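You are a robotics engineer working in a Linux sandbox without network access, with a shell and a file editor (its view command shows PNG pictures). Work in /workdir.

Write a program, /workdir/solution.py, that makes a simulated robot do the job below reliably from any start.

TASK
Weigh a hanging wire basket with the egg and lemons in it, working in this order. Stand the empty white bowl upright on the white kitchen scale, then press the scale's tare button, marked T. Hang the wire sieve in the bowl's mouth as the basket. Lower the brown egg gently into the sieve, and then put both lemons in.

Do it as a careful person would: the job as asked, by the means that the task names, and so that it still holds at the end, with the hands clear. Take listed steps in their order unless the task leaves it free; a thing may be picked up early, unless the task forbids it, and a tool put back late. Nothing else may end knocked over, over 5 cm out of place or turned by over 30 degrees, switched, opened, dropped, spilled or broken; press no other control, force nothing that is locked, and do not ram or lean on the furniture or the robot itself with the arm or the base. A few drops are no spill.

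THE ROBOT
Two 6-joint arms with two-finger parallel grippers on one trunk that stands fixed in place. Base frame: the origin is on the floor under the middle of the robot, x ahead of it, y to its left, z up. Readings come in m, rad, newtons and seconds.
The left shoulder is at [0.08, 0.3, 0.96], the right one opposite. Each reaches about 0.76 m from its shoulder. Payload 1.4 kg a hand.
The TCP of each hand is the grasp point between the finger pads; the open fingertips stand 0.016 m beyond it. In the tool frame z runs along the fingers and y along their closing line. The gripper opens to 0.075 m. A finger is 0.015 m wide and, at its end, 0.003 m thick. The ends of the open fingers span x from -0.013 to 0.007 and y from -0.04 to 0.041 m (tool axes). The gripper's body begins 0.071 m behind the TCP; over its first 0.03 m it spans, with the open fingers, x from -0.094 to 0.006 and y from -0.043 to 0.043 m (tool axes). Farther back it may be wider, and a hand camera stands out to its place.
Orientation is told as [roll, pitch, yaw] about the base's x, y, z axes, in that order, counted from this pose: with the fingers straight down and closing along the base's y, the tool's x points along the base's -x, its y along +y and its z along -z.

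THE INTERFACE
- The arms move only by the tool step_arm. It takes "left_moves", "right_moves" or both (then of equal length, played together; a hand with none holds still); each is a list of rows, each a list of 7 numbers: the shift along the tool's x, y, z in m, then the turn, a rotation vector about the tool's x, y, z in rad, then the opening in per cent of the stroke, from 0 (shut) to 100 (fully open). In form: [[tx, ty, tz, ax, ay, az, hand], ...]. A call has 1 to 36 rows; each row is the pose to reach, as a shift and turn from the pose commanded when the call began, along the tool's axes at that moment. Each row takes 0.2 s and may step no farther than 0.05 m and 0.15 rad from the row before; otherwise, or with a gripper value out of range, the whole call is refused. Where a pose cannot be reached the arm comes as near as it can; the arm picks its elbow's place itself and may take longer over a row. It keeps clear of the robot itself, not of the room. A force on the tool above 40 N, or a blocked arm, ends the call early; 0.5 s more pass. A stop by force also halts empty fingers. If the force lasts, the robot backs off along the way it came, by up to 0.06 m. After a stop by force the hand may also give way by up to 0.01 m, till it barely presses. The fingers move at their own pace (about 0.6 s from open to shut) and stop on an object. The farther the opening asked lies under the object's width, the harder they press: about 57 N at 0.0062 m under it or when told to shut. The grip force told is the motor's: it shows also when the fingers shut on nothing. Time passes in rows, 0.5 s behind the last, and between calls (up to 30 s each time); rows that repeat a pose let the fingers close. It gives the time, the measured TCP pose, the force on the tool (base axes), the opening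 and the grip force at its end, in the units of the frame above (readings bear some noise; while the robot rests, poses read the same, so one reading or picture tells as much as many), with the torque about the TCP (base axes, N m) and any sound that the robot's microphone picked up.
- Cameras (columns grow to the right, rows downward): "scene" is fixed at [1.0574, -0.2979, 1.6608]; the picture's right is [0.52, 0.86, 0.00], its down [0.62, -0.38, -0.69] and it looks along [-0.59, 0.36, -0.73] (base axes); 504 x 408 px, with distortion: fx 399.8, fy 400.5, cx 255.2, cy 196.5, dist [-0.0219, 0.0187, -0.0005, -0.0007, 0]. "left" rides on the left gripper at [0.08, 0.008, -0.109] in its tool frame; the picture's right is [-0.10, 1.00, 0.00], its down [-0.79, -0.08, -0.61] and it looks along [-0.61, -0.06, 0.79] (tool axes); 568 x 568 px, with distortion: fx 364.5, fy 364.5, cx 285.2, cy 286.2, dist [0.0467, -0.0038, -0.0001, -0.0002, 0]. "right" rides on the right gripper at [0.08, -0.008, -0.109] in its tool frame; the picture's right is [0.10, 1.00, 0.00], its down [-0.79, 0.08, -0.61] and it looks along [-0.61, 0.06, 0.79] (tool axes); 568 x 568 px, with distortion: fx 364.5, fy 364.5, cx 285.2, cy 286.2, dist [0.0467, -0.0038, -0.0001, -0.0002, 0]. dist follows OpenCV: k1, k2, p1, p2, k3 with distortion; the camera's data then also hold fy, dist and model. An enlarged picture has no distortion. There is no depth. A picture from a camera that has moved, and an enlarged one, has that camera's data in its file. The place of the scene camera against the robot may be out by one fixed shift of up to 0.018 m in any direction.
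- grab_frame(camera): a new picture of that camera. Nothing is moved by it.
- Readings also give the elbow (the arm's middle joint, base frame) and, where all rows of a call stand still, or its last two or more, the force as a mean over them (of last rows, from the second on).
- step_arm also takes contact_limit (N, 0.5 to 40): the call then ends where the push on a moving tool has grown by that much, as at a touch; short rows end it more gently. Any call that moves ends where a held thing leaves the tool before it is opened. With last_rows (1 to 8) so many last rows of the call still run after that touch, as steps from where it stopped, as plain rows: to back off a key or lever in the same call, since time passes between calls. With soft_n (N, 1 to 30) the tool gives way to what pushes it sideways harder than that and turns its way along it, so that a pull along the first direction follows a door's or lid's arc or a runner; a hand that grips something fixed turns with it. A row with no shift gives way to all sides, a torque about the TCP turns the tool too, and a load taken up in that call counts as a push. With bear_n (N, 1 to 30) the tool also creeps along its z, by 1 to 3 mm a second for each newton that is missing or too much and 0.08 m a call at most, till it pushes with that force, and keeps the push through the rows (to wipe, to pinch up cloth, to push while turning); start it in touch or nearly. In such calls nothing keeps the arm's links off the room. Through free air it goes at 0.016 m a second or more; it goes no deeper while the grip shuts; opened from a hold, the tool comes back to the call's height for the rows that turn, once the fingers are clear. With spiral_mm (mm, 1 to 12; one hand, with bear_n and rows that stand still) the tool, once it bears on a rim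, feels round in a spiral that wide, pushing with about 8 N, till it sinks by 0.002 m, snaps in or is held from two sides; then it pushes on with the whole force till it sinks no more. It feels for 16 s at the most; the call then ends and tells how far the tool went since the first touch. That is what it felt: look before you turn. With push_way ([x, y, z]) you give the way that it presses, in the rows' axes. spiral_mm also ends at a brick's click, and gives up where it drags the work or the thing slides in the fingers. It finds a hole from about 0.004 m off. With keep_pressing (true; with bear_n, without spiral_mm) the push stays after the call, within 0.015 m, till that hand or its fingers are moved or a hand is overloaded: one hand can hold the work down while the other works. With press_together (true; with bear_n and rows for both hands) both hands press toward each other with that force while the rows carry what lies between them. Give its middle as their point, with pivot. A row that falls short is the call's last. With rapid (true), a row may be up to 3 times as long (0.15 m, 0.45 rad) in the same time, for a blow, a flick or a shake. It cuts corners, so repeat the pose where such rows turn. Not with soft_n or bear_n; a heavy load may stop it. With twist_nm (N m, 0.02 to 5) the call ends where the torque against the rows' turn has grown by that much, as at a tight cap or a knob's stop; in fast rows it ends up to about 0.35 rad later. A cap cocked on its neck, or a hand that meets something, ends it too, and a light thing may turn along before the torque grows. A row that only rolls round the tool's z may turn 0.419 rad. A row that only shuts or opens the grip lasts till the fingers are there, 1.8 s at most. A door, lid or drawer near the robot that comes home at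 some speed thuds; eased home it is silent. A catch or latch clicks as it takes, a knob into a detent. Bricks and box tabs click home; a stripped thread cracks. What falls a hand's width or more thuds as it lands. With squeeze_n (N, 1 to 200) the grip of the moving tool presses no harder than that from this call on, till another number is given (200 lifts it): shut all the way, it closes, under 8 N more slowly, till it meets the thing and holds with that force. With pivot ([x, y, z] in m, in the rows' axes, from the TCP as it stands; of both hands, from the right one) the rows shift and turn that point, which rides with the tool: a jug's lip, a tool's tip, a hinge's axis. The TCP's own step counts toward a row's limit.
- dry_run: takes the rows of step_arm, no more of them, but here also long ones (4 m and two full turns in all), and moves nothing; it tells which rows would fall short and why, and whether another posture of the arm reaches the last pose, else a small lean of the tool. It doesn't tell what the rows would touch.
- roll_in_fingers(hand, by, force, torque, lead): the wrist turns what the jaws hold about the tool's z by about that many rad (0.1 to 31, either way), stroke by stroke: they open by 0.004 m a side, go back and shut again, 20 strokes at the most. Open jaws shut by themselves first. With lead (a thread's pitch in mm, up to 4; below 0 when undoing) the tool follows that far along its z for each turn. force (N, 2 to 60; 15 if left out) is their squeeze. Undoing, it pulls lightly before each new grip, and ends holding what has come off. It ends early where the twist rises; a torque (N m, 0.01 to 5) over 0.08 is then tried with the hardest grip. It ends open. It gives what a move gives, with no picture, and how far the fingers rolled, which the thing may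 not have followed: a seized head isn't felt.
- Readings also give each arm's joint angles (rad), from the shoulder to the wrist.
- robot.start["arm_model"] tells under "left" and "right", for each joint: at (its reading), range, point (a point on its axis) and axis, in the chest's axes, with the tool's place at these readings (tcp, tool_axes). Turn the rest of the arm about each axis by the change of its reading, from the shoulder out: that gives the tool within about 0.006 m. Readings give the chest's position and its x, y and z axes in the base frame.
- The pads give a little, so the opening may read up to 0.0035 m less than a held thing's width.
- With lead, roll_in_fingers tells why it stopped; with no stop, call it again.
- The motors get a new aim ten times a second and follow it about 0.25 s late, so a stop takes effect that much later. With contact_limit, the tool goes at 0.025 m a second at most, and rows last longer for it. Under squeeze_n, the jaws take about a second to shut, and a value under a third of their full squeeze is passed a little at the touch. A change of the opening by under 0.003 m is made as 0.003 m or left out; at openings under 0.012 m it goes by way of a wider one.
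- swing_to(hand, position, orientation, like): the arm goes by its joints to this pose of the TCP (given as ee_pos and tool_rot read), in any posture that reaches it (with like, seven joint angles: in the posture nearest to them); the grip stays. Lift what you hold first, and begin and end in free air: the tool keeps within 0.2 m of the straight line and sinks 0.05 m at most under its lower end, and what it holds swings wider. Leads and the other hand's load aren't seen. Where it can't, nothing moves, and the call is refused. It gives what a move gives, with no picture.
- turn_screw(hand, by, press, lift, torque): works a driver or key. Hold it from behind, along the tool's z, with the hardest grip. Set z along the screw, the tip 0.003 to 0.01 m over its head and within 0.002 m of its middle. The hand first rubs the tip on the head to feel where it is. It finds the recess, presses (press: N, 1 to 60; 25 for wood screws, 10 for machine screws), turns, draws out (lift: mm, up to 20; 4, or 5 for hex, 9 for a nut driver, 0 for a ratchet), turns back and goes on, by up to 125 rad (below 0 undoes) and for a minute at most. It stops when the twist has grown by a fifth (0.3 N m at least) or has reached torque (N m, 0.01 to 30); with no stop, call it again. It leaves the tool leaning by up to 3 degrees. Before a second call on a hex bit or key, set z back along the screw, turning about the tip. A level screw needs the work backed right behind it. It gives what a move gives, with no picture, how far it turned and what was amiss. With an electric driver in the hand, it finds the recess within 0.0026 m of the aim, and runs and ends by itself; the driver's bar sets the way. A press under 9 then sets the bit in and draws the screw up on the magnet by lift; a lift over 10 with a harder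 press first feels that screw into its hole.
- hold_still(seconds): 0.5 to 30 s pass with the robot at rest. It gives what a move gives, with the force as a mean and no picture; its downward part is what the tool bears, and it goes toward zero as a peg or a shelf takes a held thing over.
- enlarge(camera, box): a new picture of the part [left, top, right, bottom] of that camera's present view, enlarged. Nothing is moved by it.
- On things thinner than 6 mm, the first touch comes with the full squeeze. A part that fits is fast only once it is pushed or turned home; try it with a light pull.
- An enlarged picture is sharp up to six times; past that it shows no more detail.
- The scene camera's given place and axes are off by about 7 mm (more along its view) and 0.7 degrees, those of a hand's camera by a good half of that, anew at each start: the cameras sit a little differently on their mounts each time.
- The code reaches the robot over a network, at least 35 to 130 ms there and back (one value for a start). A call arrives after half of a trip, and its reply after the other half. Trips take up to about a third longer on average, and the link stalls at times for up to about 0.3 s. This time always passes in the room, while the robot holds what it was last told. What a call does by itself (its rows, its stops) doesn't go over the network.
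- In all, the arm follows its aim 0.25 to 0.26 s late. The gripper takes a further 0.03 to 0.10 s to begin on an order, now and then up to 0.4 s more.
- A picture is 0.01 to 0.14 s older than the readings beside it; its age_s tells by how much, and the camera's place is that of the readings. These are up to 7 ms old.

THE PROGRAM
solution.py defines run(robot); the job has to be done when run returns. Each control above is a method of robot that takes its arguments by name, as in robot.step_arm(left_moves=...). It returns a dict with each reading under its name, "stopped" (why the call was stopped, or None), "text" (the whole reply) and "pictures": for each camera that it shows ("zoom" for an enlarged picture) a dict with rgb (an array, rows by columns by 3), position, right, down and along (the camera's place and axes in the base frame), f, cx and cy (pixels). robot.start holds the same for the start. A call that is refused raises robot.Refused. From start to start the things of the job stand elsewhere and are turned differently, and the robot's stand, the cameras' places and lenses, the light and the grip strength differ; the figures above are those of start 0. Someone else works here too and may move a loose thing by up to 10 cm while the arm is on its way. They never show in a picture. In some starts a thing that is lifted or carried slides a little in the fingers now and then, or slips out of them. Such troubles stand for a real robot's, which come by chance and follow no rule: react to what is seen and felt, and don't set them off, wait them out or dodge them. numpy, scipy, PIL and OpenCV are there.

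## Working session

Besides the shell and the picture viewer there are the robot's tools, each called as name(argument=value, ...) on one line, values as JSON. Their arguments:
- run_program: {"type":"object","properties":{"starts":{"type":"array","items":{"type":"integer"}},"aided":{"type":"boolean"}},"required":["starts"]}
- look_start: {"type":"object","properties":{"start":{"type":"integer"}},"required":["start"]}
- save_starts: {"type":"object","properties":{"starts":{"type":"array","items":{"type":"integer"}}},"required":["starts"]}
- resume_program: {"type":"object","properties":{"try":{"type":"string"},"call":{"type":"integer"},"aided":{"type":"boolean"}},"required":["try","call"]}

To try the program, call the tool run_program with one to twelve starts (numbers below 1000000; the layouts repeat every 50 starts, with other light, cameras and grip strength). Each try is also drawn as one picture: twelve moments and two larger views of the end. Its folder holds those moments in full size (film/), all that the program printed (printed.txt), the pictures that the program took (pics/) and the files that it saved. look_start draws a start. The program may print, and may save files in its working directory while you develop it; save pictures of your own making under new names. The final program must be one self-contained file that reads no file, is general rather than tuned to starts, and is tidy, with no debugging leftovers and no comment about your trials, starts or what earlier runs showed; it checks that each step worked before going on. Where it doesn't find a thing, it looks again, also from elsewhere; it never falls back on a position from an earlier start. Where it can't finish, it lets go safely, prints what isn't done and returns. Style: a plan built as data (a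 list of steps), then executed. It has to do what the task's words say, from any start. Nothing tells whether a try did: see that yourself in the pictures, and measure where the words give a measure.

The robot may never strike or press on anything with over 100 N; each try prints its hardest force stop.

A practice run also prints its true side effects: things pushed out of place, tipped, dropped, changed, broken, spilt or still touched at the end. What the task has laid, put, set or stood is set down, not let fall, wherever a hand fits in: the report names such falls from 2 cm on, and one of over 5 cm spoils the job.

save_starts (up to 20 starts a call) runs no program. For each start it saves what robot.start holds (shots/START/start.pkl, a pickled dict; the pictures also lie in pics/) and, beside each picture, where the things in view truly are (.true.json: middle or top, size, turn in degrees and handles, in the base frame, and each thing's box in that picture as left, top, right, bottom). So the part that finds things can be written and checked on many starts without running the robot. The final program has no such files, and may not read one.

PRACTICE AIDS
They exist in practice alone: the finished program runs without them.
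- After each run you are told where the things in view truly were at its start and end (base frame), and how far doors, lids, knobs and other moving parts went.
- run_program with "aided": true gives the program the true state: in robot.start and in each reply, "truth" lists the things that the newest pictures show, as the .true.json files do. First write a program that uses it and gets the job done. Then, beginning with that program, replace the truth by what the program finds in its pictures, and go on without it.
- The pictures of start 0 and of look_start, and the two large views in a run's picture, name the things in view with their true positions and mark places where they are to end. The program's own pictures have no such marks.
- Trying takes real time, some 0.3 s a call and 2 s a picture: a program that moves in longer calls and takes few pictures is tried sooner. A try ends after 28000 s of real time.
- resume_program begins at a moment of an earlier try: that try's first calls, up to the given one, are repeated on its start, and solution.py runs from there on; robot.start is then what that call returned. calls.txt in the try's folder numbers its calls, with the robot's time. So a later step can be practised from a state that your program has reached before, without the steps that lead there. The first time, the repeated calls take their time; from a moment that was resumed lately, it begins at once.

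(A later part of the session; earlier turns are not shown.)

View /workdir/view/a.png

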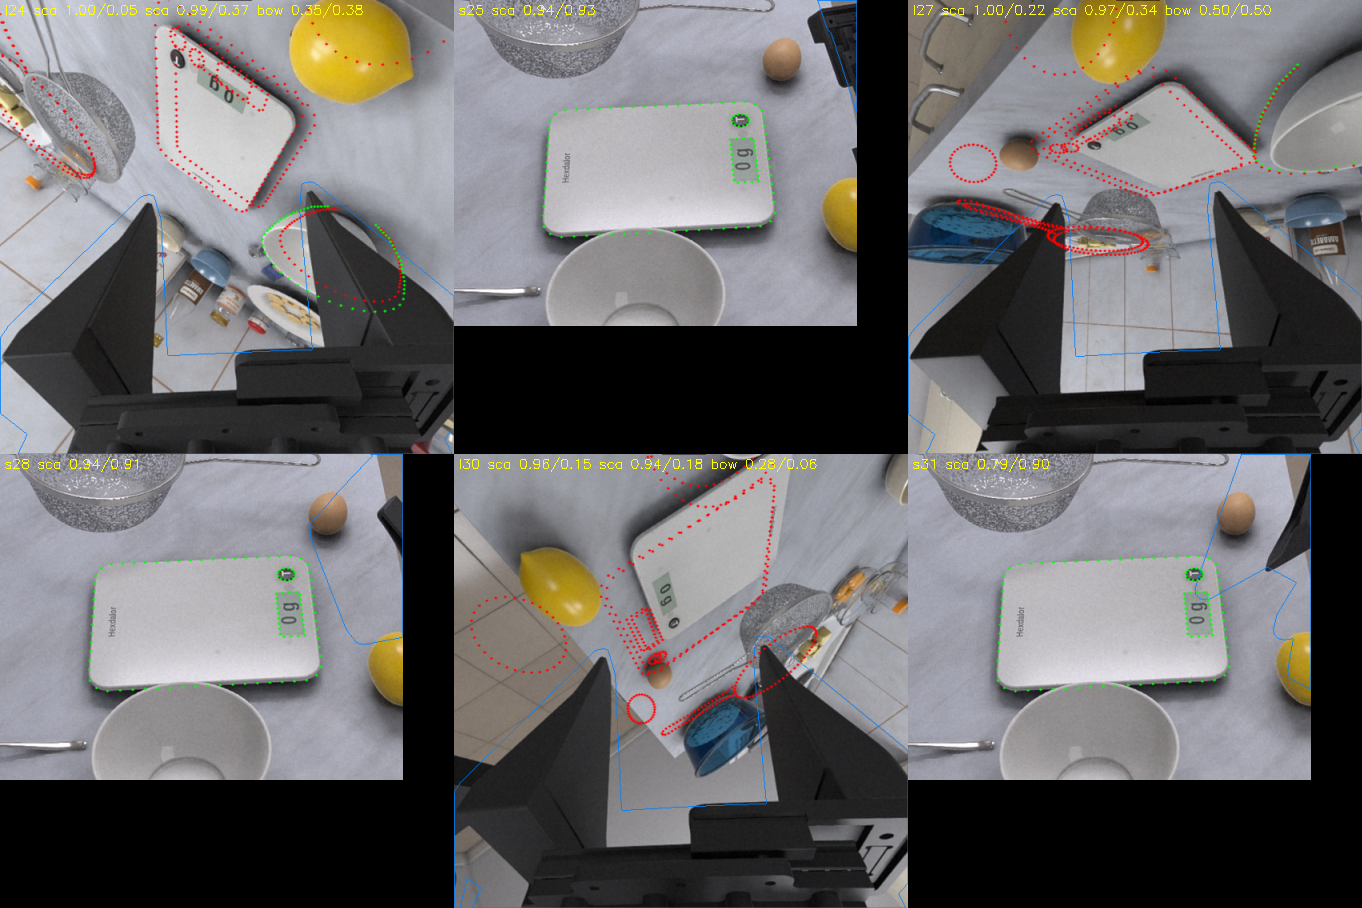

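```bash
cd /workdir && cat src/a_geometry.py src/b_shapes.py src/c_vision.py
```

```text
"""Weigh an egg and two lemons in a wire sieve that hangs in a bowl on a kitchen scale.

The things are found by fitting their outlines to the pictures. One least-squares estimate
holds their poses together with the errors of the cameras and the joints, so every look also
calibrates the robot. Grasps, set-downs and paths are searched for within reach and clear of
the things. The job itself is the list PLAN at the end of the file.

Lengths are in metres and angles in radians. A pose is a 4 x 4 matrix in the base frame.
"""
from collections import Counter, namedtuple
from contextlib import suppress
from dataclasses import dataclass

import cv2
import numpy as np
from scipy.ndimage import gaussian_filter1d, map_coordinates
from scipy.spatial.transform import Rotation

COUNTER = 0.90                                  # height of the worktop
WORK_MIDDLE, WORK_SPAN = (0.56, 0.02), (0.28, 0.52)    # the part of it that the arms can reach
SIDES = {"left": 1, "right": -1}
X, Y, Z = range(3)
UP = np.array([0.0, 0.0, 1.0])
DEG = np.pi / 180


class Setback(Exception):
    """Something did not go as planned; the step has to begin again."""


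# ---------------------------------------------------------------- poses

def shift(x=0.0, y=0.0, z=0.0):
    """Translation; with arrays, a batch of them."""
    offset = np.stack(np.broadcast_arrays(x, y, z), -1)
    pose = np.tile(np.eye(4), offset.shape[:-1] + (1, 1))
    pose[..., :3, 3] = offset
    return pose


def spin(axis, angle):
    """Rotation about X, Y or Z; with an array, a batch of them."""
    pose = np.tile(np.eye(4), np.shape(angle) + (1, 1))
    i, j = (axis + 1) % 3, (axis + 2) % 3
    pose[..., i, i] = pose[..., j, j] = np.cos(angle)
    pose[..., j, i] = np.sin(angle)
    pose[..., i, j] = -np.sin(angle)
    return pose


def pointing(heading, tilt):
    """Tool with level closing line whose fingers lean from straight down toward heading."""
    return spin(Z, heading) @ spin(Y, np.pi - tilt)


def moved(pose, offset):
    pose = pose.copy()
    pose[..., :3, 3] += offset
    return pose


def place(pose, points):
    """Points given in the pose's frame, told in the frame around it."""
    return points @ np.swapaxes(pose[..., :3, :3], -1, -2) + pose[..., None, :3, 3]


def nudged(pose, twist):
    """The pose shifted by twist[:3] and turned about its own origin by twist[3:]."""
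    pose = moved(pose, twist[:3])
    pose[:3, :3] = Rotation.from_rotvec(twist[3:]).as_matrix() @ pose[:3, :3]
    return pose


def gap(goal, pose):
    """The twist that nudges pose onto goal."""
    turn = Rotation.from_matrix(goal[:3, :3] @ pose[:3, :3].T).as_rotvec()
    return np.r_[goal[:3, 3] - pose[:3, 3], turn]


def is_near(one, other, length, angle):
    twist = gap(one, other)
    return norm(twist[:3]) < length and norm(twist[3:]) < angle


def lever(arm):
    """Maps a twist about one point to the same twist about the point that lies arm from it."""
    matrix = np.eye(6)
    matrix[:3, 3:] = np.cross(np.eye(3), arm).T
    return matrix


def both(rotation):
    """Turns the two halves of a twist."""
    return np.kron(np.eye(2), rotation[:3, :3])


def yaw_of(pose):
    return np.arctan2(pose[..., 1, 0], pose[..., 0, 0])


def tilt_of(pose):
    return np.arccos(np.clip(pose[..., 2, 2], -1, 1))


inverse, norm = np.linalg.inv, np.linalg.norm


# ---------------------------------------------------------------- the arm's build

UPPER_ARM, FOREARM, WRIST = 0.264, 0.2522, 0.074
TOOL_OFFSET = (0.0433, 0.0, 0.1666)
JOINT_AXES = (Z, Y, Y, Y, X, Z)
JOINT_LOW = np.array([-2.5, -1.53, 0.0, -1.29, -1.53, -2.05])
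JOINT_HIGH = np.array([2.5, 2.05, 2.81, 1.77, 1.53, 2.05])
STROKE = 0.075


def arm_base(side):
    return np.array([0.06, 0.3 * SIDES[side], 0.96])


def links(side, joints):
    """The frames at the six joints, and the tool's as the seventh."""
    steps = (arm_base(side), (0.02, 0, 0), (0, 0, UPPER_ARM), (0, 0, FOREARM), (0, 0, WRIST), (0, 0, 0))
    frames, pose = [], np.eye(4)
    for k, (step, axis) in enumerate(zip(steps, JOINT_AXES)):
        pose = pose @ shift(*step) @ spin(axis, joints[..., k])
        frames.append(pose)
    return frames + [pose @ shift(*TOOL_OFFSET)]


def tool_at(side, joints):
    return links(side, joints)[-1]


def joints_for(side, pose):
    """Elbow-up joint angles for a tool pose, and the length by which the arm could still stretch."""
    wrist = (pose @ inverse(shift(*TOOL_OFFSET)))[..., :3, 3] - arm_base(side)
    swing = np.arctan2(wrist[..., 1], wrist[..., 0])
    local = spin(Z, -swing) @ pose
    pitch = np.arctan2(local[..., 0, 2], local[..., 2, 2]) % (2 * np.pi)
    hand = spin(Y, -pitch) @ local
    out = np.hypot(wrist[..., 0], wrist[..., 1]) - 0.02 - WRIST * np.sin(pitch)
    up = wrist[..., 2] - WRIST * np.cos(pitch)
    length = np.hypot(out, up)
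    elbow = np.arccos(np.clip((length ** 2 - UPPER_ARM ** 2 - FOREARM ** 2) / (2 * UPPER_ARM * FOREARM), -1, 1))
    shoulder = np.arctan2(out, up) - np.arctan2(FOREARM * np.sin(elbow), UPPER_ARM + FOREARM * np.cos(elbow))
    joints = np.stack([swing, shoulder, elbow, pitch - shoulder - elbow, -np.arcsin(hand[..., 1, 2]),
                       np.arctan2(-hand[..., 0, 1], hand[..., 0, 0])], -1)
    return joints, UPPER_ARM + FOREARM - length


# Cross sections of a finger from tip to root: tool z, its edge on the -x side, its thickness.
FINGER = np.array([[0.016, -0.006, 0.003], [0.0, -0.020, 0.006], [-0.020, -0.038, 0.011],
                   [-0.037, -0.056, 0.019], [-0.050, -0.076, 0.026], [-0.057, -0.095, 0.027],
                   [-0.070, -0.095, 0.027]])
FINGER_EDGE = 0.007                             # its straight edge, on the +x side


def block(low, high, counts=(2, 2, 2)):
    """A grid of points through a box."""
    return np.stack(np.meshgrid(*map(np.linspace, low, high, counts)), -1).reshape(-1, 3)


def ring(radius, height=0.0, count=90):
    angle = np.linspace(0, 2 * np.pi, count)
    return np.c_[radius * np.cos(angle), radius * np.sin(angle), np.full(count, height)]


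def balls(points, radius):
    """Rows of x, y, z and radius: the form in which a body is tested for clearance."""
    return np.c_[points, np.full(len(points), radius)]


def hand_parts(opening):
    """Points on the hand in the tool frame, as a list of roughly convex parts."""
    finger = []
    for z in np.linspace(0.016, -0.070, 12):
        edge, thickness = (np.interp(-z, -FINGER[:, 0], FINGER[:, k]) for k in (1, 2))
        across = int((FINGER_EDGE - edge) / 0.02) + 2
        finger.append(block((edge, opening / 2, z), (FINGER_EDGE, opening / 2 + thickness, z), (across, 2, 1)))
    finger = np.concatenate(finger)
    rails = np.r_[block((-0.096, -0.043, -0.088), (0.006, 0.043, -0.066), (2, 7, 2)),
                  block((-0.08, -0.043, -0.088), (-0.01, 0.043, -0.088), (5, 2, 1))]
    motor = np.concatenate([ring(0.03, z, 9)[:-1] for z in (-0.105, -0.13, -0.16, -0.195)]) - (TOOL_OFFSET[0], 0, 0)
    stalk = block((0.0, 0, -0.12), (0.07, 0, -0.118), (9, 1, 1))
    camera = block((0.072, -0.018, -0.13), (0.1, 0.018, -0.102), (3, 3, 3))
    return [finger, finger * (1, -1, 1), rails, motor, stalk, camera]


def hand_body(opening):
    return np.concatenate(list(map(balls, hand_parts(opening), (0, 0, 0.002, 0.004, 0.006, 0))))


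def link_parts(side, joints):
    """Points around the upper arm, the forearm and the wrist in the base frame."""
    frames = links(side, joints)
    return [place(frames[1], block((-0.04, -0.04, -0.1), (0.04, 0.04, UPPER_ARM + 0.04))),
            place(frames[2], block((-0.1, -0.04, -0.04), (0.035, 0.04, 0.06))),
            place(frames[2], block((-0.06, -0.035, 0.04), (0.035, 0.035, FOREARM + 0.035))),
            place(frames[3], block((-0.095, -0.035, 0.03), (0.03, 0.035, WRIST + 0.035)))]


# ---------------------------------------------------------------- the things' shapes

LIGHT, DARK, EITHER = 1, -1, 2                  # kinds of stroke: an edge, named after what it encloses,
WIRE, HOOP = 3, 4                               # a free wire, and one that borders a surface
WIRE_RADIUS = 0.0024


def strokes(line, count, kind):
    """A line, running anticlockwise round what it encloses, cut into strokes of five points."""
    line = np.asarray(line, float)
    run = np.r_[0, np.cumsum(norm(np.diff(line, axis=0), axis=1))]
    at = (np.arange(count * 5) + 0.5) * run[-1] / (count * 5)
    points = np.stack([np.interp(at, run, line[:, k]) for k in range(3)], -1)
    return points.reshape(count, 5, 3), np.full(count, kind)


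def joined(*parts):
    return tuple(np.concatenate(column) for column in zip(*parts))


def rounded_box(length, width, radius, height):
    arcs = ring(radius, height, 49)[:-1]
    corners = np.repeat([(1, 1, 0), (-1, 1, 0), (-1, -1, 0), (1, -1, 0)], 12, axis=0)
    line = arcs + corners * (length / 2 - radius, width / 2 - radius, 0)
    return np.r_[line, line[:1]]


def box_distance(points, middle, half):
    beyond = np.abs(points - np.float32(middle)) - np.float32(half)
    return norm(np.maximum(beyond, 0), axis=-1) + np.minimum(beyond.max(-1), 0)


class Shell:
    """A thin wall of revolution, given by its middle line as (radius, height) pairs."""

    def __init__(self, profile, thickness):
        self.profile = np.array(profile)
        line = strokes(np.c_[self.profile, self.profile[:, 0] * 0], 40, WIRE)[0].reshape(-1, 3)[:, :2]
        cells = np.stack(np.mgrid[0:0.2:0.001, -0.1:0.2:0.001], -1)
        nearest = np.min([norm(cells - point, axis=-1) for point in line], axis=0)
        self.table = np.float32(nearest - thickness / 2)
        self.body = balls(np.concatenate([ring(r, h, 19)[:-1] for r, h in self.profile[1:]]), thickness / 2)

    def distance(self, points):
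        row = np.hypot(points[..., 0], points[..., 1]) * 1000 + 0.5
        column = points[..., 2] * 1000 + 100.5
        return self.table[np.minimum(row, 199).astype(int), np.clip(column, 0, 299).astype(int)]


class Shape:
    """What is known of a kind of thing. Its frame has z up and x along its length."""
    channel = "grey"            # the picture's channel that shows its outline
    stance = np.eye(4)          # its pose when it stands on a flat top at the origin
    leanings = ()               # all the ways in which it can lie there, if there are several
    period = 2 * np.pi          # the turn after which it looks the same
    yaw_step = 5 * DEG
    turn = 1.0                  # how far it may be turned when it is first seen
    slack = 0.0007              # how well its outline is known
    wobble = 0.3 * DEG          # how well its stance is known
    middle = np.eye(4)          # where to look in order to see all of it
    telling, whole = 0.35, 0.0  # the shares of its outline that have to be in sight to know it, and its turn
    faint, fair, sure = 0.3, 0.55, 0.7          # the shares of that which the picture has to bear out
    steep = 0.55                # seen at a lower slope, its outline can be mistaken
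    free = ((0.0, 0.17),)       # circles along it, as middle and radius, in which no unknown thing stands

    def colour_fits(self, colour):
        return True


class Scale(Shape):
    height, size, free = 0.018, 0.14, ((0.0, 0.2),)
    pan = shift(0.018, 0, height)
    button = shift(-0.0855, -0.055, height + 0.003)
    display = shift(-0.085, 0, height)
    edges = joined(strokes(rounded_box(0.2196, 0.17, 0.02, height), 64, LIGHT),
                   strokes(place(display, rounded_box(0.0238, 0.0604, 0.0003, 0)), 24, DARK),
                   strokes(place(button, ring(0.009, -0.001)), 12, DARK))
    patch = place(pan, ring(0.04, count=9))

    def outline(self, eye):
        points, kinds = self.edges
        facing = (np.cross(points[:, -1] - points[:, 0], UP) * (eye - points[:, 2])).sum(1) > 0
        return points - np.where(facing, 0.0033, 0.0005)[:, None, None] * (kinds == LIGHT)[:, None, None] * UP, kinds

    def distance(self, points):
        return box_distance(points, (0, 0, self.height / 2), (0.11, 0.085, self.height / 2))


class Bowl(Shape):
    height, size, free = 0.067, 0.09, ((0.0, 0.18),)
    yaw_step, turn = 2 * np.pi, 0.01
    wall = Shell([(0, 0.002), (0.032, 0.002), (0.046, 0.013), (0.0575, 0.026), (0.0655, 0.041),
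                  (0.070, 0.055), (0.0725, 0.066)], 0.004)
    flank = np.array([(0.043, 0.012), (0.0565, 0.025), (0.066, 0.04), (0.0716, 0.0545), (0.0743, height)])
    body = wall.body
    patch = ring(0.045, height, 9)

    def outline(self, eye):
        """The rim; for an eye that is about level with it, the contour from the side."""
        away, above = np.hypot(*eye[:2]), eye[2] - self.height
        radius, height = self.flank.T
        if above > self.steep * away:
            return strokes(ring(radius[-1], self.height), 60, LIGHT)
        grazed = np.arccos(np.clip((radius - np.gradient(radius, height) * (height - eye[2])) / away, -1, 1))
        across = np.linspace(grazed[-1], 2 * np.pi * (above > 0) - grazed[-1], 40)
        arcs = ((grazed, radius, height), (-grazed, radius, height), (across, *self.flank[-1]))
        lines = [(spin(Z, angles + np.arctan2(eye[1], eye[0])) @ shift(out, 0, up))[:, :3, 3]
                 for angles, out, up in arcs]
        return joined(*(strokes(line, 20, EITHER) for line in lines))

    def distance(self, points):
        return self.wall.distance(points)

    def colour_fits(self, colour):
        return abs(colour[0] - colour[2]) < 0.06


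class Sieve(Shape):
    """The x axis runs from the handle to the hook."""
    height, size, radius, free = 0.0815, 0.17, 0.0864, ((0.0, 0.2), (-0.28, 0.11))
    stance = spin(Y, -6.5 * DEG)
    leanings = (stance, shift(z=0.004) @ spin(Y, -14 * DEG), shift(z=0.0106) @ spin(Y, -21.5 * DEG))
    yaw_step, slack, wobble, steep = 2.5 * DEG, 0.0018, 1.5 * DEG, 0.4
    middle, whole = shift(-0.07, 0, 0.04), 0.75
    wall = Shell([(0, 0.002), (0.033, 0.002), (0.051, 0.011), (0.061, 0.021), (0.071, 0.04),
                  (0.076, 0.057), (0.081, 0.07), (0.0845, 0.081)], 0.005)
    prong = np.array([(-0.088, 0.017, height), (-0.12, 0.0095, height), (-0.225, 0.0117, height),
                      (-0.231, 0.008, height), (-0.234, 0, height)])
    edges = joined(strokes(ring(radius, height), 56, HOOP), strokes(prong, 22, WIRE),
                   strokes(prong * (1, -1, 1), 22, WIRE))
    droop = shift(-0.14, 0, height) @ spin(Y, 25 * DEG) @ shift(0.14, 0, -height)   # if it turns in the fingers
    body = np.r_[wall.body, balls(edges[0][56::3, 2], 0.002), balls([(0.1, 0, height)], 0.012),
                 balls(place(droop, wall.body[::2, :3]), 0.0025)]
    patch = ring(0.045, height, 9)

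    def outline(self, eye):
        return self.edges

    def distance(self, points):
        handle = box_distance(points, (-0.162, 0, self.height), (0.075, 0.013, 0.002))
        hook = box_distance(points, (0.098, 0, self.height), (0.012, 0.016, 0.003))
        return np.minimum(self.wall.distance(points), np.minimum(handle, hook))

    def colour_fits(self, colour):
        return colour[2] - colour[0] < 0.2


class Fruit(Shape):
    """An egg or a lemon: an ellipsoid about its middle."""
    height, period, yaw_step, wobble = 0.0, np.pi, 30 * DEG, 4 * DEG
    telling, fair, steep = 0.22, 0.4, 0.0

    def __init__(self, channel, length, width, slack, warmth):
        self.channel, self.slack, self.warmth = channel, slack, warmth
        self.radius, self.size = width / 2, length * 0.75
        self.axes = np.array([length, width, width]) / 2
        self.stance = shift(z=self.radius)
        self.body = np.array([(along * length, 0, 0, thick * width) for along, thick in
                              ((-0.45, 0.12), (-0.2, 0.4), (0, 0.5), (0.2, 0.4), (0.45, 0.12))])
        self.patch = np.r_[ring(0.7 * self.radius, count=9), ring(0.4 * self.radius, 0.6 * self.radius, 9)]

    def outline(self, eye):
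        sight = eye / self.axes
        far = max(norm(sight), 1.1)
        facing = spin(Z, np.arctan2(sight[1], sight[0])) @ spin(Y, np.arccos(sight[2] / norm(sight)))
        return strokes(place(facing, ring(np.sqrt(1 - far ** -2), 1 / far)) * self.axes, 32, LIGHT)

    def distance(self, points):
        axes = np.float32(self.axes)
        level = norm(points / axes, axis=-1) + 1e-6
        return (level - 1) * level / (norm(points / axes ** 2, axis=-1) + 1e-4)

    def colour_fits(self, colour):
        warmth = colour[0] - colour[2]
        return self.warmth[0] < warmth < self.warmth[1] and colour[0] - colour[1] > 0.05


class Fingers(Shape):
    """The open fingers as their own camera sees them."""
    slack, size = 0.0004, 0.08
    outer = np.array([(0.006, 0.0232, -0.051), (0.006, 0.0180, -0.038), (0.006, 0.0107, -0.021),
                      (0.006, 0.0063, -0.009), (0.006, 0.0046, 0.002), (0.006, 0.0023, 0.0145)])
    inner = np.array([(0.006, 0.0, 0.015), (-0.006, 0.0, 0.014), (-0.030, 0.0005, -0.013), (-0.045, 0.002, -0.028)])

    def __init__(self, opening):
        points, kinds = joined(strokes(self.outer, 16, DARK), strokes(self.inner, 12, DARK),
                               strokes([self.outer[-1], self.inner[0]], 2, DARK))
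        points = points + (0, opening / 2, 0)
        self.edges = joined((points, kinds), (points[:, ::-1] * (1, -1, 1), kinds))

    def outline(self, eye):
        return self.edges


SCALE, BOWL, SIEVE = Scale(), Bowl(), Sieve()
EGG = Fruit("brown", 0.055, 0.042, slack=0.0014, warmth=(0.11, 0.27))
LEMON = Fruit("yellow", 0.076, 0.057, slack=0.002, warmth=(0.27, 0.7))
THINGS = {"scale": SCALE, "bowl": BOWL, "sieve": SIEVE, "egg": EGG, "first lemon": LEMON, "second lemon": LEMON}


# ---------------------------------------------------------------- pictures

class View:
    """One picture, with what is needed to measure in it."""

    def __init__(self, source, picture, white):
        self.source, self.picture = source, picture
        rgb = np.float32(picture["rgb"]) / np.float32(white)
        self.colour = rgb / (rgb.sum(-1, keepdims=True) + 12)
        red, green, blue = np.moveaxis(self.colour, -1, 0)
        yellow = cv2.GaussianBlur(green - blue, (0, 0), 0.7)
        near_yellow = np.maximum(cv2.dilate(yellow, np.ones((5, 5))) - 0.13, 0)
        self.channels = {"grey": np.log(rgb.mean(-1) + 10),
                         "yellow": 4 * np.clip(yellow, 0.09, 0.2),
                         "brown": 6 * np.clip(red - green - near_yellow, 0.02, 0.085)}
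        self.hidden = np.zeros(rgb.shape[:2], np.uint8)
        self.told = camera_pose(picture)

    def pixels(self, points):
        """Where points of the camera's frame show."""
        depth = np.maximum(points[..., 2], 1e-3)
        x, y = points[..., 0] / depth, points[..., 1] / depth
        k1, k2, p1, p2, k3 = self.picture.get("dist", np.zeros(5))
        r2 = np.minimum(x * x + y * y, 2.5)
        gain = 1 + r2 * (k1 + r2 * (k2 + r2 * k3))
        x, y = x * gain + 2 * p1 * x * y + p2 * (r2 + 2 * x * x), y * gain + p1 * (r2 + 2 * y * y) + 2 * p2 * x * y
        f = self.picture["f"]
        pixels = np.stack([f * x + self.picture["cx"], self.picture.get("fy", f) * y + self.picture["cy"]], -1)
        return np.clip(pixels, -5000, 5000)

    def hide(self, points, border):
        """Mask out a convex body, given by points of the camera's frame."""
        points = points[points[:, 2] > 0.01]
        if len(points) > 2:
            hull = cv2.convexHull(np.int32(self.pixels(points)))
            cv2.fillConvexPoly(self.hidden, hull, 1)
            cv2.polylines(self.hidden, [hull], True, 1, 2 * border)

    def shows(self, pixels):
        return sample(self.hidden, pixels, order=0, outside=1) == 0


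def camera_pose(picture):
    pose = shift(*picture["position"])
    pose[:3, :3] = Rotation.from_matrix(np.c_[picture["right"], picture["down"], picture["along"]]).as_matrix()
    return pose


def sample(image, pixels, order=1, outside=None):
    return map_coordinates(image, [pixels[..., 1], pixels[..., 0]], order=order,
                           mode="nearest" if outside is None else "constant", cval=outside or 0)


def white_of(view, camera):
    """The camera's colour cast, taken from the grey worktop."""
    top = block((0.42, -0.35, COUNTER), (0.85, 0.35, COUNTER), (60, 90, 1))
    pixels = view.pixels(place(inverse(camera), top))
    column, row = np.int32(pixels[view.shows(pixels)]).T
    colour = np.median(view.colour[row, column], axis=0) if len(row) > 100 else np.ones(3)
    return colour / colour.mean()


def scan(view, camera, shape, guess, span, count):
    """The likeliest poses of a shape near a guess, from edges in the picture laid flat at its height."""
    cell, eye, level = 0.002, camera[:3, 3], guess[2, 3] + shape.height
    templates = []
    for yaw in (np.arange(0, shape.period, shape.yaw_step) + shape.period / 2) % shape.period - shape.period / 2:
        pose = nudged(guess, np.r_[0, 0, 0, 0, 0, yaw])
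        points, kinds = shape.outline((inverse(pose) @ camera)[:3, 3])
        rays = place(pose, points) - eye
        flat = (eye + rays * (level - eye[2]) / np.minimum(rays[..., 2:], -0.01) - guess[:3, 3]) @ (1, 1j, 0)
        templates.append((pose, flat[:, 2] / cell, np.exp(1j * np.angle(flat[:, -1] - flat[:, 0])) / 1j, kinds))
    half = int(min(max(np.abs(spots).max() for _, spots, _, _ in templates), 200)) + 2
    rows, columns = (int(reach / cell) + half for reach in span)
    ground = np.dstack([*np.mgrid[-rows:rows + 1, -columns:columns + 1] * cell + guess[:2, 3, None, None],
                        np.full((2 * rows + 1, 2 * columns + 1), level)])
    pixels = view.pixels(place(inverse(camera), ground))
    grey = shape.channel == "grey"
    blur = max(0.5, 0.4 * cell * view.picture["f"] / norm(guess[:3, 3] - eye))
    image = sample(cv2.GaussianBlur(view.channels[shape.channel], (0, 0), blur), pixels)
    down, across = np.gradient(cv2.GaussianBlur(image, (0, 0), 0.5))
    slope = -(down + 1j * across) * cv2.erode(np.uint8(view.shows(pixels)), np.ones((3, 3)))
    slope /= np.sqrt(cv2.GaussianBlur(np.abs(slope) ** 2, (0, 0), 2.5)) + (0.005 if grey else 0.1)
    lines = slope * np.exp(1j * np.angle(slope)) * grey
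    field = cv2.GaussianBlur(np.float32(np.dstack([slope.real, slope.imag, lines.real, lines.imag])), (0, 0), 1)
    scores = []
    for _, spots, normals, kinds in templates:
        steps, wires = 0.8 * normals * kinds * (kinds < EITHER), normals ** 2
        template = np.zeros((2 * half + 1, 2 * half + 1, 4), np.float32)
        at = np.clip(np.int32(np.round([spots.real, spots.imag])) + half, 0, 2 * half)
        np.add.at(template, tuple(at), np.c_[steps.real, steps.imag, wires.real, wires.imag])
        scores.append(cv2.matchTemplate(field, template, cv2.TM_CCORR))
    scores, found = np.array(scores), []
    for _ in range(count):
        turn, row, column = np.unravel_index(scores.argmax(), scores.shape)
        found.append(moved(templates[turn][0], np.array([row + half - rows, column + half - columns, 0]) * cell))
        turns = np.arange(turn - 3, turn + 4) % len(templates)
        scores[turns, max(row - 18, 0):row + 19, max(column - 18, 0):column + 19] = -np.inf
    return found


def edge_offsets(view, image, pixels, normals, kinds, wire_width, reach):
    """How far along each stroke's normal the picture has the edge, and whether it has one."""
    steps = np.arange(-reach - 4, reach + 4.1, 0.5)
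    probes = pixels[:, :, None] + steps[:, None] * normals[:, None, None]
    slopes = -2 * gaussian_filter1d(sample(image, probes), 1.5, axis=2, order=1)
    slope, texture = slopes.mean(1), 0.5 * gaussian_filter1d(slopes.std(1), 2, axis=1)
    width = np.clip(wire_width, 1, 8)[:, None, None]
    window = np.exp(-0.5 * ((steps[:, None] - steps) / width) ** 2) / (5 * width)
    edge, kinds = np.abs(slope) - texture, kinds[:, None]
    ridge, step = (np.einsum("sij,sj->si", window, profile) for profile in (edge, slope))
    response = np.select([kinds == WIRE, kinds == HOOP, kinds == EITHER], [ridge - np.abs(step) / 2, ridge, edge],
                         slope * kinds - texture)
    response *= view.shows(probes[:, 2])
    liking = np.tanh(response / 0.1) * np.exp(-0.5 * (steps / reach) ** 2)
    peak = (response[:, 1:-1] > response[:, :-2]) & (response[:, 1:-1] >= response[:, 2:])
    at = np.argmax(np.where(peak, liking[:, 1:-1], -1), axis=1) + 1
    before, top, after = (response[np.arange(len(at)), at + k] for k in (-1, 0, 1))
    offsets = steps[at] + 0.25 * np.clip((before - after) / np.minimum(before - 2 * top + after, -1e-9), -1, 1)
    return offsets, (top > 0.008) & peak.any(1)


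@dataclass
class Sighting:
    """A thing's pose in a camera's frame. root @ gap(true pose, relative) should equal target."""
    view: View
    relative: np.ndarray
    root: np.ndarray
    target: np.ndarray
    shown: float                # the share of the outline that nothing hides
    match: float                # the share of that which the picture bears out; less if a whole wire is missing
    guess: np.ndarray = None    # the pose in the base frame from which it was traced


def trace(view, shape, relative, covariance, reach, blocked=None):
    """Draw a shape's outline onto the picture's edges, beginning reach pixels around a guess."""
    start, prior, f = relative, inverse(covariance), view.picture["f"]
    image = view.channels[shape.channel]
    for reach in np.geomspace(max(reach, 3), 2.5, 7):
        points, kinds = shape.outline(inverse(relative)[:3, 3])
        points = place(relative, points)
        pixels, middle = view.pixels(points), points[:, 2]
        along = pixels[:, -1] - pixels[:, 0]
        normals = along[:, ::-1] * (-1, 1) / (norm(along, axis=1, keepdims=True) + 1e-9)
        depth = np.maximum(middle[:, 2], 0.01)
        shown = view.shows(pixels).all(1)
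        if blocked:
            shown &= ~blocked(middle)
        offsets, found = edge_offsets(view, image, pixels, normals, kinds, WIRE_RADIUS * f / depth, reach)
        pull = np.c_[normals, -(normals * middle[:, :2]).sum(1) / depth] * (f / depth)[:, None]
        slopes = np.c_[pull, np.cross(middle - relative[:3, 3], pull)]
        noise = np.hypot(0.5, 0.6 * shape.slack * f / depth)
        step = np.zeros(6)
        for _ in range(4):
            misses = offsets - slopes @ step
            weights = (found & shown) / (1 + (misses / np.maximum(noise, reach / 3)) ** 2) ** 2 / (2 * noise) ** 2
            information = slopes.T @ (weights[:, None] * slopes)
            evidence = slopes.T @ (weights * offsets)
            step = np.linalg.solve(information + prior, evidence + prior @ gap(start, relative))
        relative = nudged(relative, step)
    agrees = found & shown & (np.abs(offsets - slopes @ step) < 1.8 * noise)
    match = agrees.sum() / max(shown.sum(), 1)
    parts = [agrees[part].mean() for part in (shown & (kinds == WIRE), shown & (kinds == HOOP)) if part.sum() >= 15]
    match = np.sqrt(match * min([match, *parts]))
    values, vectors = np.linalg.eigh(information)
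    root = np.sqrt(np.maximum(values, 1e-6))[:, None] * vectors.T
    target = np.linalg.solve(root.T, evidence - information @ step)
    unknown = np.diag(np.r_[[shape.slack] * 3, [0.004] * 3] ** 2)
    unknown[:3, :3] += np.outer(relative[:3, 3], relative[:3, 3]) * (0.5 * shape.slack / shape.size) ** 2
    soften = inverse(np.linalg.cholesky(np.eye(6) + root @ unknown @ root.T))
    return Sighting(view, relative, soften @ root, soften @ target, shown.mean(), match)
```

```bash
cd /workdir && cat src/d_world.py src/e_eyes.py
```

```text
# ---------------------------------------------------------------- the estimate

SAG = 0.25 * DEG                                # the part of a joint's error that changes with posture


def read_pose(reply, side):
    pose = shift(*reply[side + "_ee_pos"])
    pose[:3, :3] = Rotation.from_euler("xyz", reply[side + "_tool_rot"]).as_matrix()
    return pose @ spin(Y, np.pi)


def spread_of(across, up, tilt, turn):
    return np.array([across, across, up, tilt, tilt, turn])


class World:
    """A Kalman filter over the things' poses and the errors of the cameras and joints.

    A thing's pose is kept in the base frame, or in the tool's frame while a hand holds it.
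    """

    def __init__(self, start):
        spreads = {"scene": spread_of(0.012, 0.012, 0.8 * DEG, 0.8 * DEG)}
        for side in SIDES:
            spreads[side, "offset"] = np.full(6, 2 * DEG)
            spreads[side, "sag"] = np.full(6, SAG)
            spreads[side, "mount"] = spread_of(0.005, 0.005, 0.4 * DEG, 0.4 * DEG)
        self.errors = {key: np.zeros(6) for key in spreads}
        spreads.update({name: np.ones(6) for name in THINGS})
        self.slot = {key: slice(6 * k, 6 * k + 6) for k, key in enumerate(spreads)}
        self.covariance = np.diag(np.concatenate(list(spreads.values())) ** 2)
        self.mounts = {side: inverse(read_pose(start, side)) @ camera_pose(start["pictures"][side]) for side in SIDES}
        self.readings, self.openings = {}, {}
        self.poses, self.holders, self.spreads = {}, {}, {}
        self.origins = {}                       # where each thing stood when it was last picked up
        self.note(start)

    def note(self, reply):
        """Take in the arms' readings."""
        for side in SIDES:
            self.note_tool(side, read_pose(reply, side))
            self.openings[side] = reply[side + "_grip_width"]

    def note_tool(self, side, reading):
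        joints = joints_for(side, reading)[0]
        kept = np.exp(-norm(joints - self.readings.get(side, joints)) / 0.8)
        self.errors[side, "sag"] *= kept
        self.loosen((side, "sag"), kept, np.full(6, SAG) * np.sqrt(1 - kept ** 2))
        self.readings[side] = joints

    def loosen(self, key, kept, spread):
        slot = self.slot[key]
        self.covariance[slot] *= kept
        self.covariance[:, slot] *= kept
        self.covariance[slot, slot] += np.diag(spread ** 2)

    def put(self, name, pose, spread, holder=None):
        """Begin anew with a thing that has come to rest, or into a hand, at about this pose."""
        self.poses[name] = inverse(self.tool(holder)) @ pose if holder else pose
        self.holders[name], self.spreads[name] = holder, spread
        self.loosen(name, 0, spread)
        if holder:
            slot, pivot = self.slot[name], lever(self.poses[name][:3, 3])
            self.covariance[slot, slot] = pivot @ self.covariance[slot, slot] @ pivot.T

    def forget(self, name):
        for table in (self.poses, self.holders):
            table.pop(name, None)

    def offset(self, side):
        return self.errors[side, "offset"] + self.errors[side, "sag"]

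    def joints(self, side):
        return self.readings[side] + self.offset(side)

    def tool(self, side):
        return tool_at(side, self.joints(side))

    def pose(self, name):
        holder = self.holders[name]
        return self.tool(holder) @ self.poses[name] if holder else self.poses[name]

    def mount(self, side):
        return nudged(self.mounts[side], self.errors[side, "mount"])

    def camera(self, view):
        if view.source == "scene":
            return nudged(view.told, self.errors["scene"])
        return self.tool(view.source) @ self.mount(view.source)

    def slopes(self, key, side, point):
        """The twist at a point per change of the state: of its part key, carried by an arm or not."""
        slopes = np.zeros((6, len(self.covariance)))
        slopes[:, self.slot[key]] = both(self.tool(side)) if side else np.eye(6)
        if side:
            frames = links(side, self.joints(side))
            columns = [np.r_[np.cross(frame[:3, axis], point - frame[:3, 3]), frame[:3, axis]]
                       for frame, axis in zip(frames, JOINT_AXES)]
            slopes[:, self.slot[side, "offset"]] = slopes[:, self.slot[side, "sag"]] = np.transpose(columns)
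        return slopes

    def expect(self, view, name):
        """A thing's pose in the frame of a view's camera, and its slopes. No name means the camera's own hand."""
        side = view.source if view.source in SIDES else None
        camera = self.camera(view)
        pose = self.pose(name) if name else self.tool(side)
        of_camera = self.slopes((side, "mount") if side else "scene", side, camera[:3, 3])
        of_thing = self.slopes(name or (side, "sag"), self.holders[name] if name else side, pose[:3, 3])
        return inverse(camera) @ pose, both(camera).T @ (of_thing - lever(pose[:3, 3] - camera[:3, 3]) @ of_camera)

    def doubt(self, view, name):
        slopes = self.expect(view, name)[1]
        return slopes @ self.covariance @ slopes.T

    def weigh(self, sighting, name):
        """What is new in a sighting, its slopes, and the inverse of its covariance."""
        relative, slopes = self.expect(sighting.view, name)
        slopes = sighting.root @ slopes
        news = sighting.target - sighting.root @ gap(relative, sighting.relative)
        return news, slopes, inverse(slopes @ self.covariance @ slopes.T + np.eye(6))

    def surprise(self, sighting, name):
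        news, _, weight = self.weigh(sighting, name)
        return np.sqrt(news @ weight @ news)

    def learn(self, sighting, name):
        applied = np.zeros(len(self.covariance))
        for _ in range(3):
            news, slopes, weight = self.weigh(sighting, name)
            gain = self.covariance @ slopes.T @ weight
            step = gain @ (news + slopes @ applied) - applied
            applied += step
            for key in self.errors:
                self.errors[key] += step[self.slot[key]]
            for key in self.poses:
                self.poses[key] = nudged(self.poses[key], step[self.slot[key]])
        covariance = self.covariance - gain @ slopes @ self.covariance
        self.covariance = (covariance + covariance.T) / 2


# ---------------------------------------------------------------- looking

class Eyes:
    """Takes pictures and keeps the world's estimate in line with them."""

    def __init__(self, robot, world):
        self.robot, self.world, self.whites = robot, world, {}
        self.overview = View("scene", robot.start["pictures"]["scene"], np.ones(3))
        self.known_to_scene = set()             # a repeat of these from the fixed camera tells nothing new
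        for side in SIDES:
            view = View(side, robot.start["pictures"][side], np.ones(3))
            fingers = trace(view, Fingers(world.openings[side]), world.expect(view, None)[0],
                            world.doubt(view, None), reach=30)
            if fingers.match > Fingers.fair:
                world.learn(fingers, None)

    def view(self, source, picture):
        """A picture made ready: the colour cast taken out and the robot masked."""
        world = self.world
        view = View(source, picture, self.whites.get(source, np.ones(3)))
        to_camera = inverse(world.camera(view))
        for side in SIDES:
            parts = [place(world.tool(side), part) for part in hand_parts(world.openings[side])]
            for part in parts[:3] if side == source else parts + link_parts(side, world.joints(side)):
                points = place(to_camera, part)
                view.hide(points, int((0.002 if side == source else 0.006) * picture["f"] / norm(points.mean(0))))
        if source in self.whites:
            return view
        self.whites[source] = white_of(view, world.camera(view))
        return self.view(source, picture)

    def take(self, source):
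        picture = self.robot.grab_frame(camera=source)["pictures"][source]
        if source in SIDES:
            self.world.note_tool(source, camera_pose(picture) @ inverse(self.world.mounts[source]))
        return self.view(source, picture)

    def close_up(self, name, size):
        """The scene camera's enlarged view of a thing's place; None if that is hidden or out of sight."""
        shape, whole = THINGS[name], np.array(self.overview.hidden.shape[::-1])
        relative = inverse(self.world.camera(self.overview)) @ self.world.pose(name)
        around = place(relative, np.r_[ring(size / 2, shape.height), ring(size / 4, shape.height)])
        if self.view("scene", self.overview.picture).shows(self.overview.pixels(around)).mean() < 0.15:
            return None
        point = around.mean(0)
        half = whole * np.clip(size * self.overview.picture["f"] / point[2] / whole[1], 0.085, 0.5)
        middle = np.clip(self.overview.pixels(point), half, whole - half)
        box = [int(edge) for edge in (*(middle - half), *(middle + half))]
        return self.view("scene", self.robot.enlarge(camera="scene", box=box)["pictures"]["zoom"])

    def blocked(self, name, camera, points):
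        """Which points of a thing, given in a camera's frame, lie behind another thing or before its twin."""
        hidden = np.zeros(len(points), bool)
        for other in self.world.poses.keys() - {name}:
            nearer = np.arange(-0.1 if THINGS[other] is THINGS[name] else 0.008, 0.25, 0.005)[:, None, None]
            rays = points * (1 - np.minimum(nearer / norm(points, axis=1, keepdims=True), 1))
            hidden |= THINGS[other].distance(place(inverse(self.world.pose(other)) @ camera, rays)).min(0) < 0.002
        return hidden

    def fit(self, view, name, guess, covariance, reach):
        """Trace a thing from a guess that is right within reach. A wrong colour counts as no match."""
        shape, camera = THINGS[name], self.world.camera(view)
        relative = inverse(camera) @ guess
        sighting = trace(view, shape, relative, covariance, min(reach * view.picture["f"] / norm(relative[:3, 3]), 40),
                         lambda points: self.blocked(name, camera, points))
        patch = place(sighting.relative, shape.patch)
        pixels = view.pixels(patch)
        column, row = np.int32(pixels[view.shows(pixels) & ~self.blocked(name, camera, patch)]).T
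        if len(row) and not shape.colour_fits(np.median(view.colour[row, column], axis=0)):
            sighting.match = 0.0
        if not len(row) and isinstance(shape, Fruit):
            sighting.shown = 0.0
        sighting.guess = guess
        return sighting

    def improved(self, sighting, name, covariance, reach):
        """A sighting, or a better one that is traced from the same guess with a longer reach."""
        if sighting.match >= 0.9 or not sighting.shown:
            return sighting
        wide = self.fit(sighting.view, name, sighting.guess, covariance, reach)
        return wide if wide.match > sighting.match else sighting

    def play(self, view, spread):
        """The covariance in a camera's frame of a pose that has this spread in the base frame."""
        turn = both(self.world.camera(view))
        return turn.T @ np.diag(np.minimum(spread, spread_of(0.008, 0.015, 0.3, 0.3)) ** 2) @ turn

    def is_taken(self, name, pose):
        """Whether another thing is known to be at this pose."""
        return any(norm((self.world.pose(other) - pose)[:3, 3]) < 0.035 and THINGS[other].height == THINGS[name].height
                   for other in self.world.poses if other != name)

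    def is_steep(self, view, name, pose, share=1.0):
        """Whether a view looks down on a thing enough to tell from its outline where it stands."""
        eye = (inverse(pose) @ self.world.camera(view))[:3, 3]
        return eye[2] - THINGS[name].height > share * THINGS[name].steep * np.hypot(*eye[:2])

    def candidates(self, view, name, guess, span):
        """Poses to try for a thing. A held one can only have turned about the closing line or sunk in the fingers."""
        shape, holder = THINGS[name], self.world.holders.get(name)
        if holder:
            tool = self.world.tool(holder)
            turned = tool @ spin(Y, np.arange(-42, 43, 6) * DEG) @ inverse(tool) @ guess
            return np.r_[turned, moved(turned, -0.01 * UP)]
        stances = [guess]
        if shape.leanings and guess[2, 3] < COUNTER + 0.02:
            stances = shift(*guess[:2, 3], COUNTER) @ shape.leanings
        poses = np.concatenate([scan(view, self.world.camera(view), shape, pose, span, 6) for pose in stances])
        poses = poses[(np.abs(poses[:, :2, 3] - WORK_MIDDLE) < np.add(WORK_SPAN, 0.03)).all(1)]
        share = 0.65 if view.source == "scene" else 1.0
        return [pose for pose in poses if self.is_steep(view, name, pose, share) and not self.is_taken(name, pose)]

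    def search(self, view, name, guess, span, spread):
        """Sightings of a thing within span of a guess, down to faint ones."""
        shape, covariance = THINGS[name], self.play(view, np.maximum(spread, spread_of(0, 0.012, 2 * DEG, 0)))
        sightings = [self.fit(view, name, pose, covariance, 0.006) for pose in self.candidates(view, name, guess, span)]
        kept = [self.improved(sighting, name, covariance, 0.012) for sighting in sightings
                if sighting.match > shape.faint]
        return [sighting for sighting in kept if sighting.shown > shape.telling]

    def span(self, name):
        """How far a thing may have got from its place."""
        return np.minimum(2 * self.world.spreads[name][:2], 0.13)

    def nearby(self, name, *views):
        """The best sighting of a thing around its place, preferring those that show much of it."""
        def worth(sighting):
            return sighting.match + 0.2 * (sighting.shown + (sighting.shown > THINGS[name].whole))

        around = self.world.pose(name), self.span(name), self.world.spreads[name]
        return max((sighting for view in filter(None, views) for sighting in self.search(view, name, *around)),
                   key=worth, default=None)

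    def put(self, name, pose, spread, holder=None):
        self.world.put(name, pose, spread, holder)
        self.known_to_scene.discard(name)

    def accept(self, name, sighting):
        """Learn from a sighting. One that doesn't agree with the estimate means that the thing has moved."""
        world = self.world
        if world.surprise(sighting, name) > 5:
            self.put(name, sighting.guess, world.spreads[name], world.holders[name])
        if sighting.view.source != "scene" or name not in self.known_to_scene:
            world.learn(sighting, name)
        if sighting.view.source == "scene":
            self.known_to_scene.add(name)

    def refit(self, view, name):
        """Trace a thing from where it is thought to be; None if too little of it shows."""
        pose, doubt = self.world.pose(name), self.world.doubt(view, name)
        play = self.play(view, np.minimum(self.world.spreads[name], spread_of(0.002, 0.002, 0.03, 0.03)))
        reach = np.clip(2.5 * np.sqrt(doubt[0, 0] + doubt[1, 1]), 0.009, 0.03)
        best = self.improved(self.fit(view, name, pose, doubt + play, 0.004), name, doubt + play, reach)
        return best if best.shown > 0.85 * THINGS[name].telling else None

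    def glance(self, name, view):
        """Whether a view plainly shows a thing where it was; if so, learn from it."""
        sighting = self.refit(view, name)
        plain = bool(sighting) and sighting.match > THINGS[name].sure and self.world.surprise(sighting, name) < 4
        if plain:
            self.accept(name, sighting)
        return plain

    def look(self, name, hand_view=None):
        """Bring a thing up to date with a hand's picture and the scene camera.

        Gives the share of its outline that the better view bears out, or None if its place is hidden.
        """
        world, shape, pose = self.world, THINGS[name], self.world.pose(name)
        if hand_view and self.is_steep(hand_view, name, pose) and name in self.known_to_scene:
            if self.glance(name, hand_view):
                return 1.0
        views = list(filter(None, (self.close_up(name, 1.15 * shape.size), hand_view)))
        sightings = list(filter(None, (self.refit(view, name) for view in views)))
        best = max((sighting.match for sighting in sightings), default=None)
        steep = [sighting for sighting in sightings if self.is_steep(sighting.view, name, pose)]
        trusted = max((sighting.match for sighting in steep), default=best)
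        if sightings and trusted < shape.sure:
            wider = self.close_up(name, shape.size + self.span(name)[0])
            other = self.nearby(name, wider, not world.holders[name] and hand_view)
            if other and other.match > max(trusted + 0.1, shape.fair):
                self.accept(name, other)
                views, best = [view for view in views if view.source != other.view.source], other.match
        for view in views:
            sighting = self.refit(view, name)
            if sighting and sighting.match > max(shape.fair, (best or 0) - 0.25):
                self.accept(name, sighting)
        return best

    def digits(self, view):
        """How many digits the scale's display shows in a view; None if it can't be made out."""
        sighting = self.refit(view, "scale")
        if not sighting or sighting.match < SCALE.fair:
            return None
        field = block((-0.009, -0.028, 0), (0.009, 0.028, 0), (37, 113, 1))
        points = place(sighting.relative @ SCALE.display, field)
        pixels = view.pixels(points)
        if not view.shows(pixels).all() or self.blocked("scale", self.world.camera(view), points[::20]).any():
            return None
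        grey = sample(view.channels["grey"], pixels).reshape(113, 37)
        ink = np.percentile(grey, 85, axis=1) - np.percentile(grey, 5, axis=1)
        inked = np.flatnonzero(ink > max(0.5 * np.percentile(ink, 90), 0.15))
        return round((np.ptp(inked) * 0.0005 - 0.02) / 0.0105) if len(inked) else None
```

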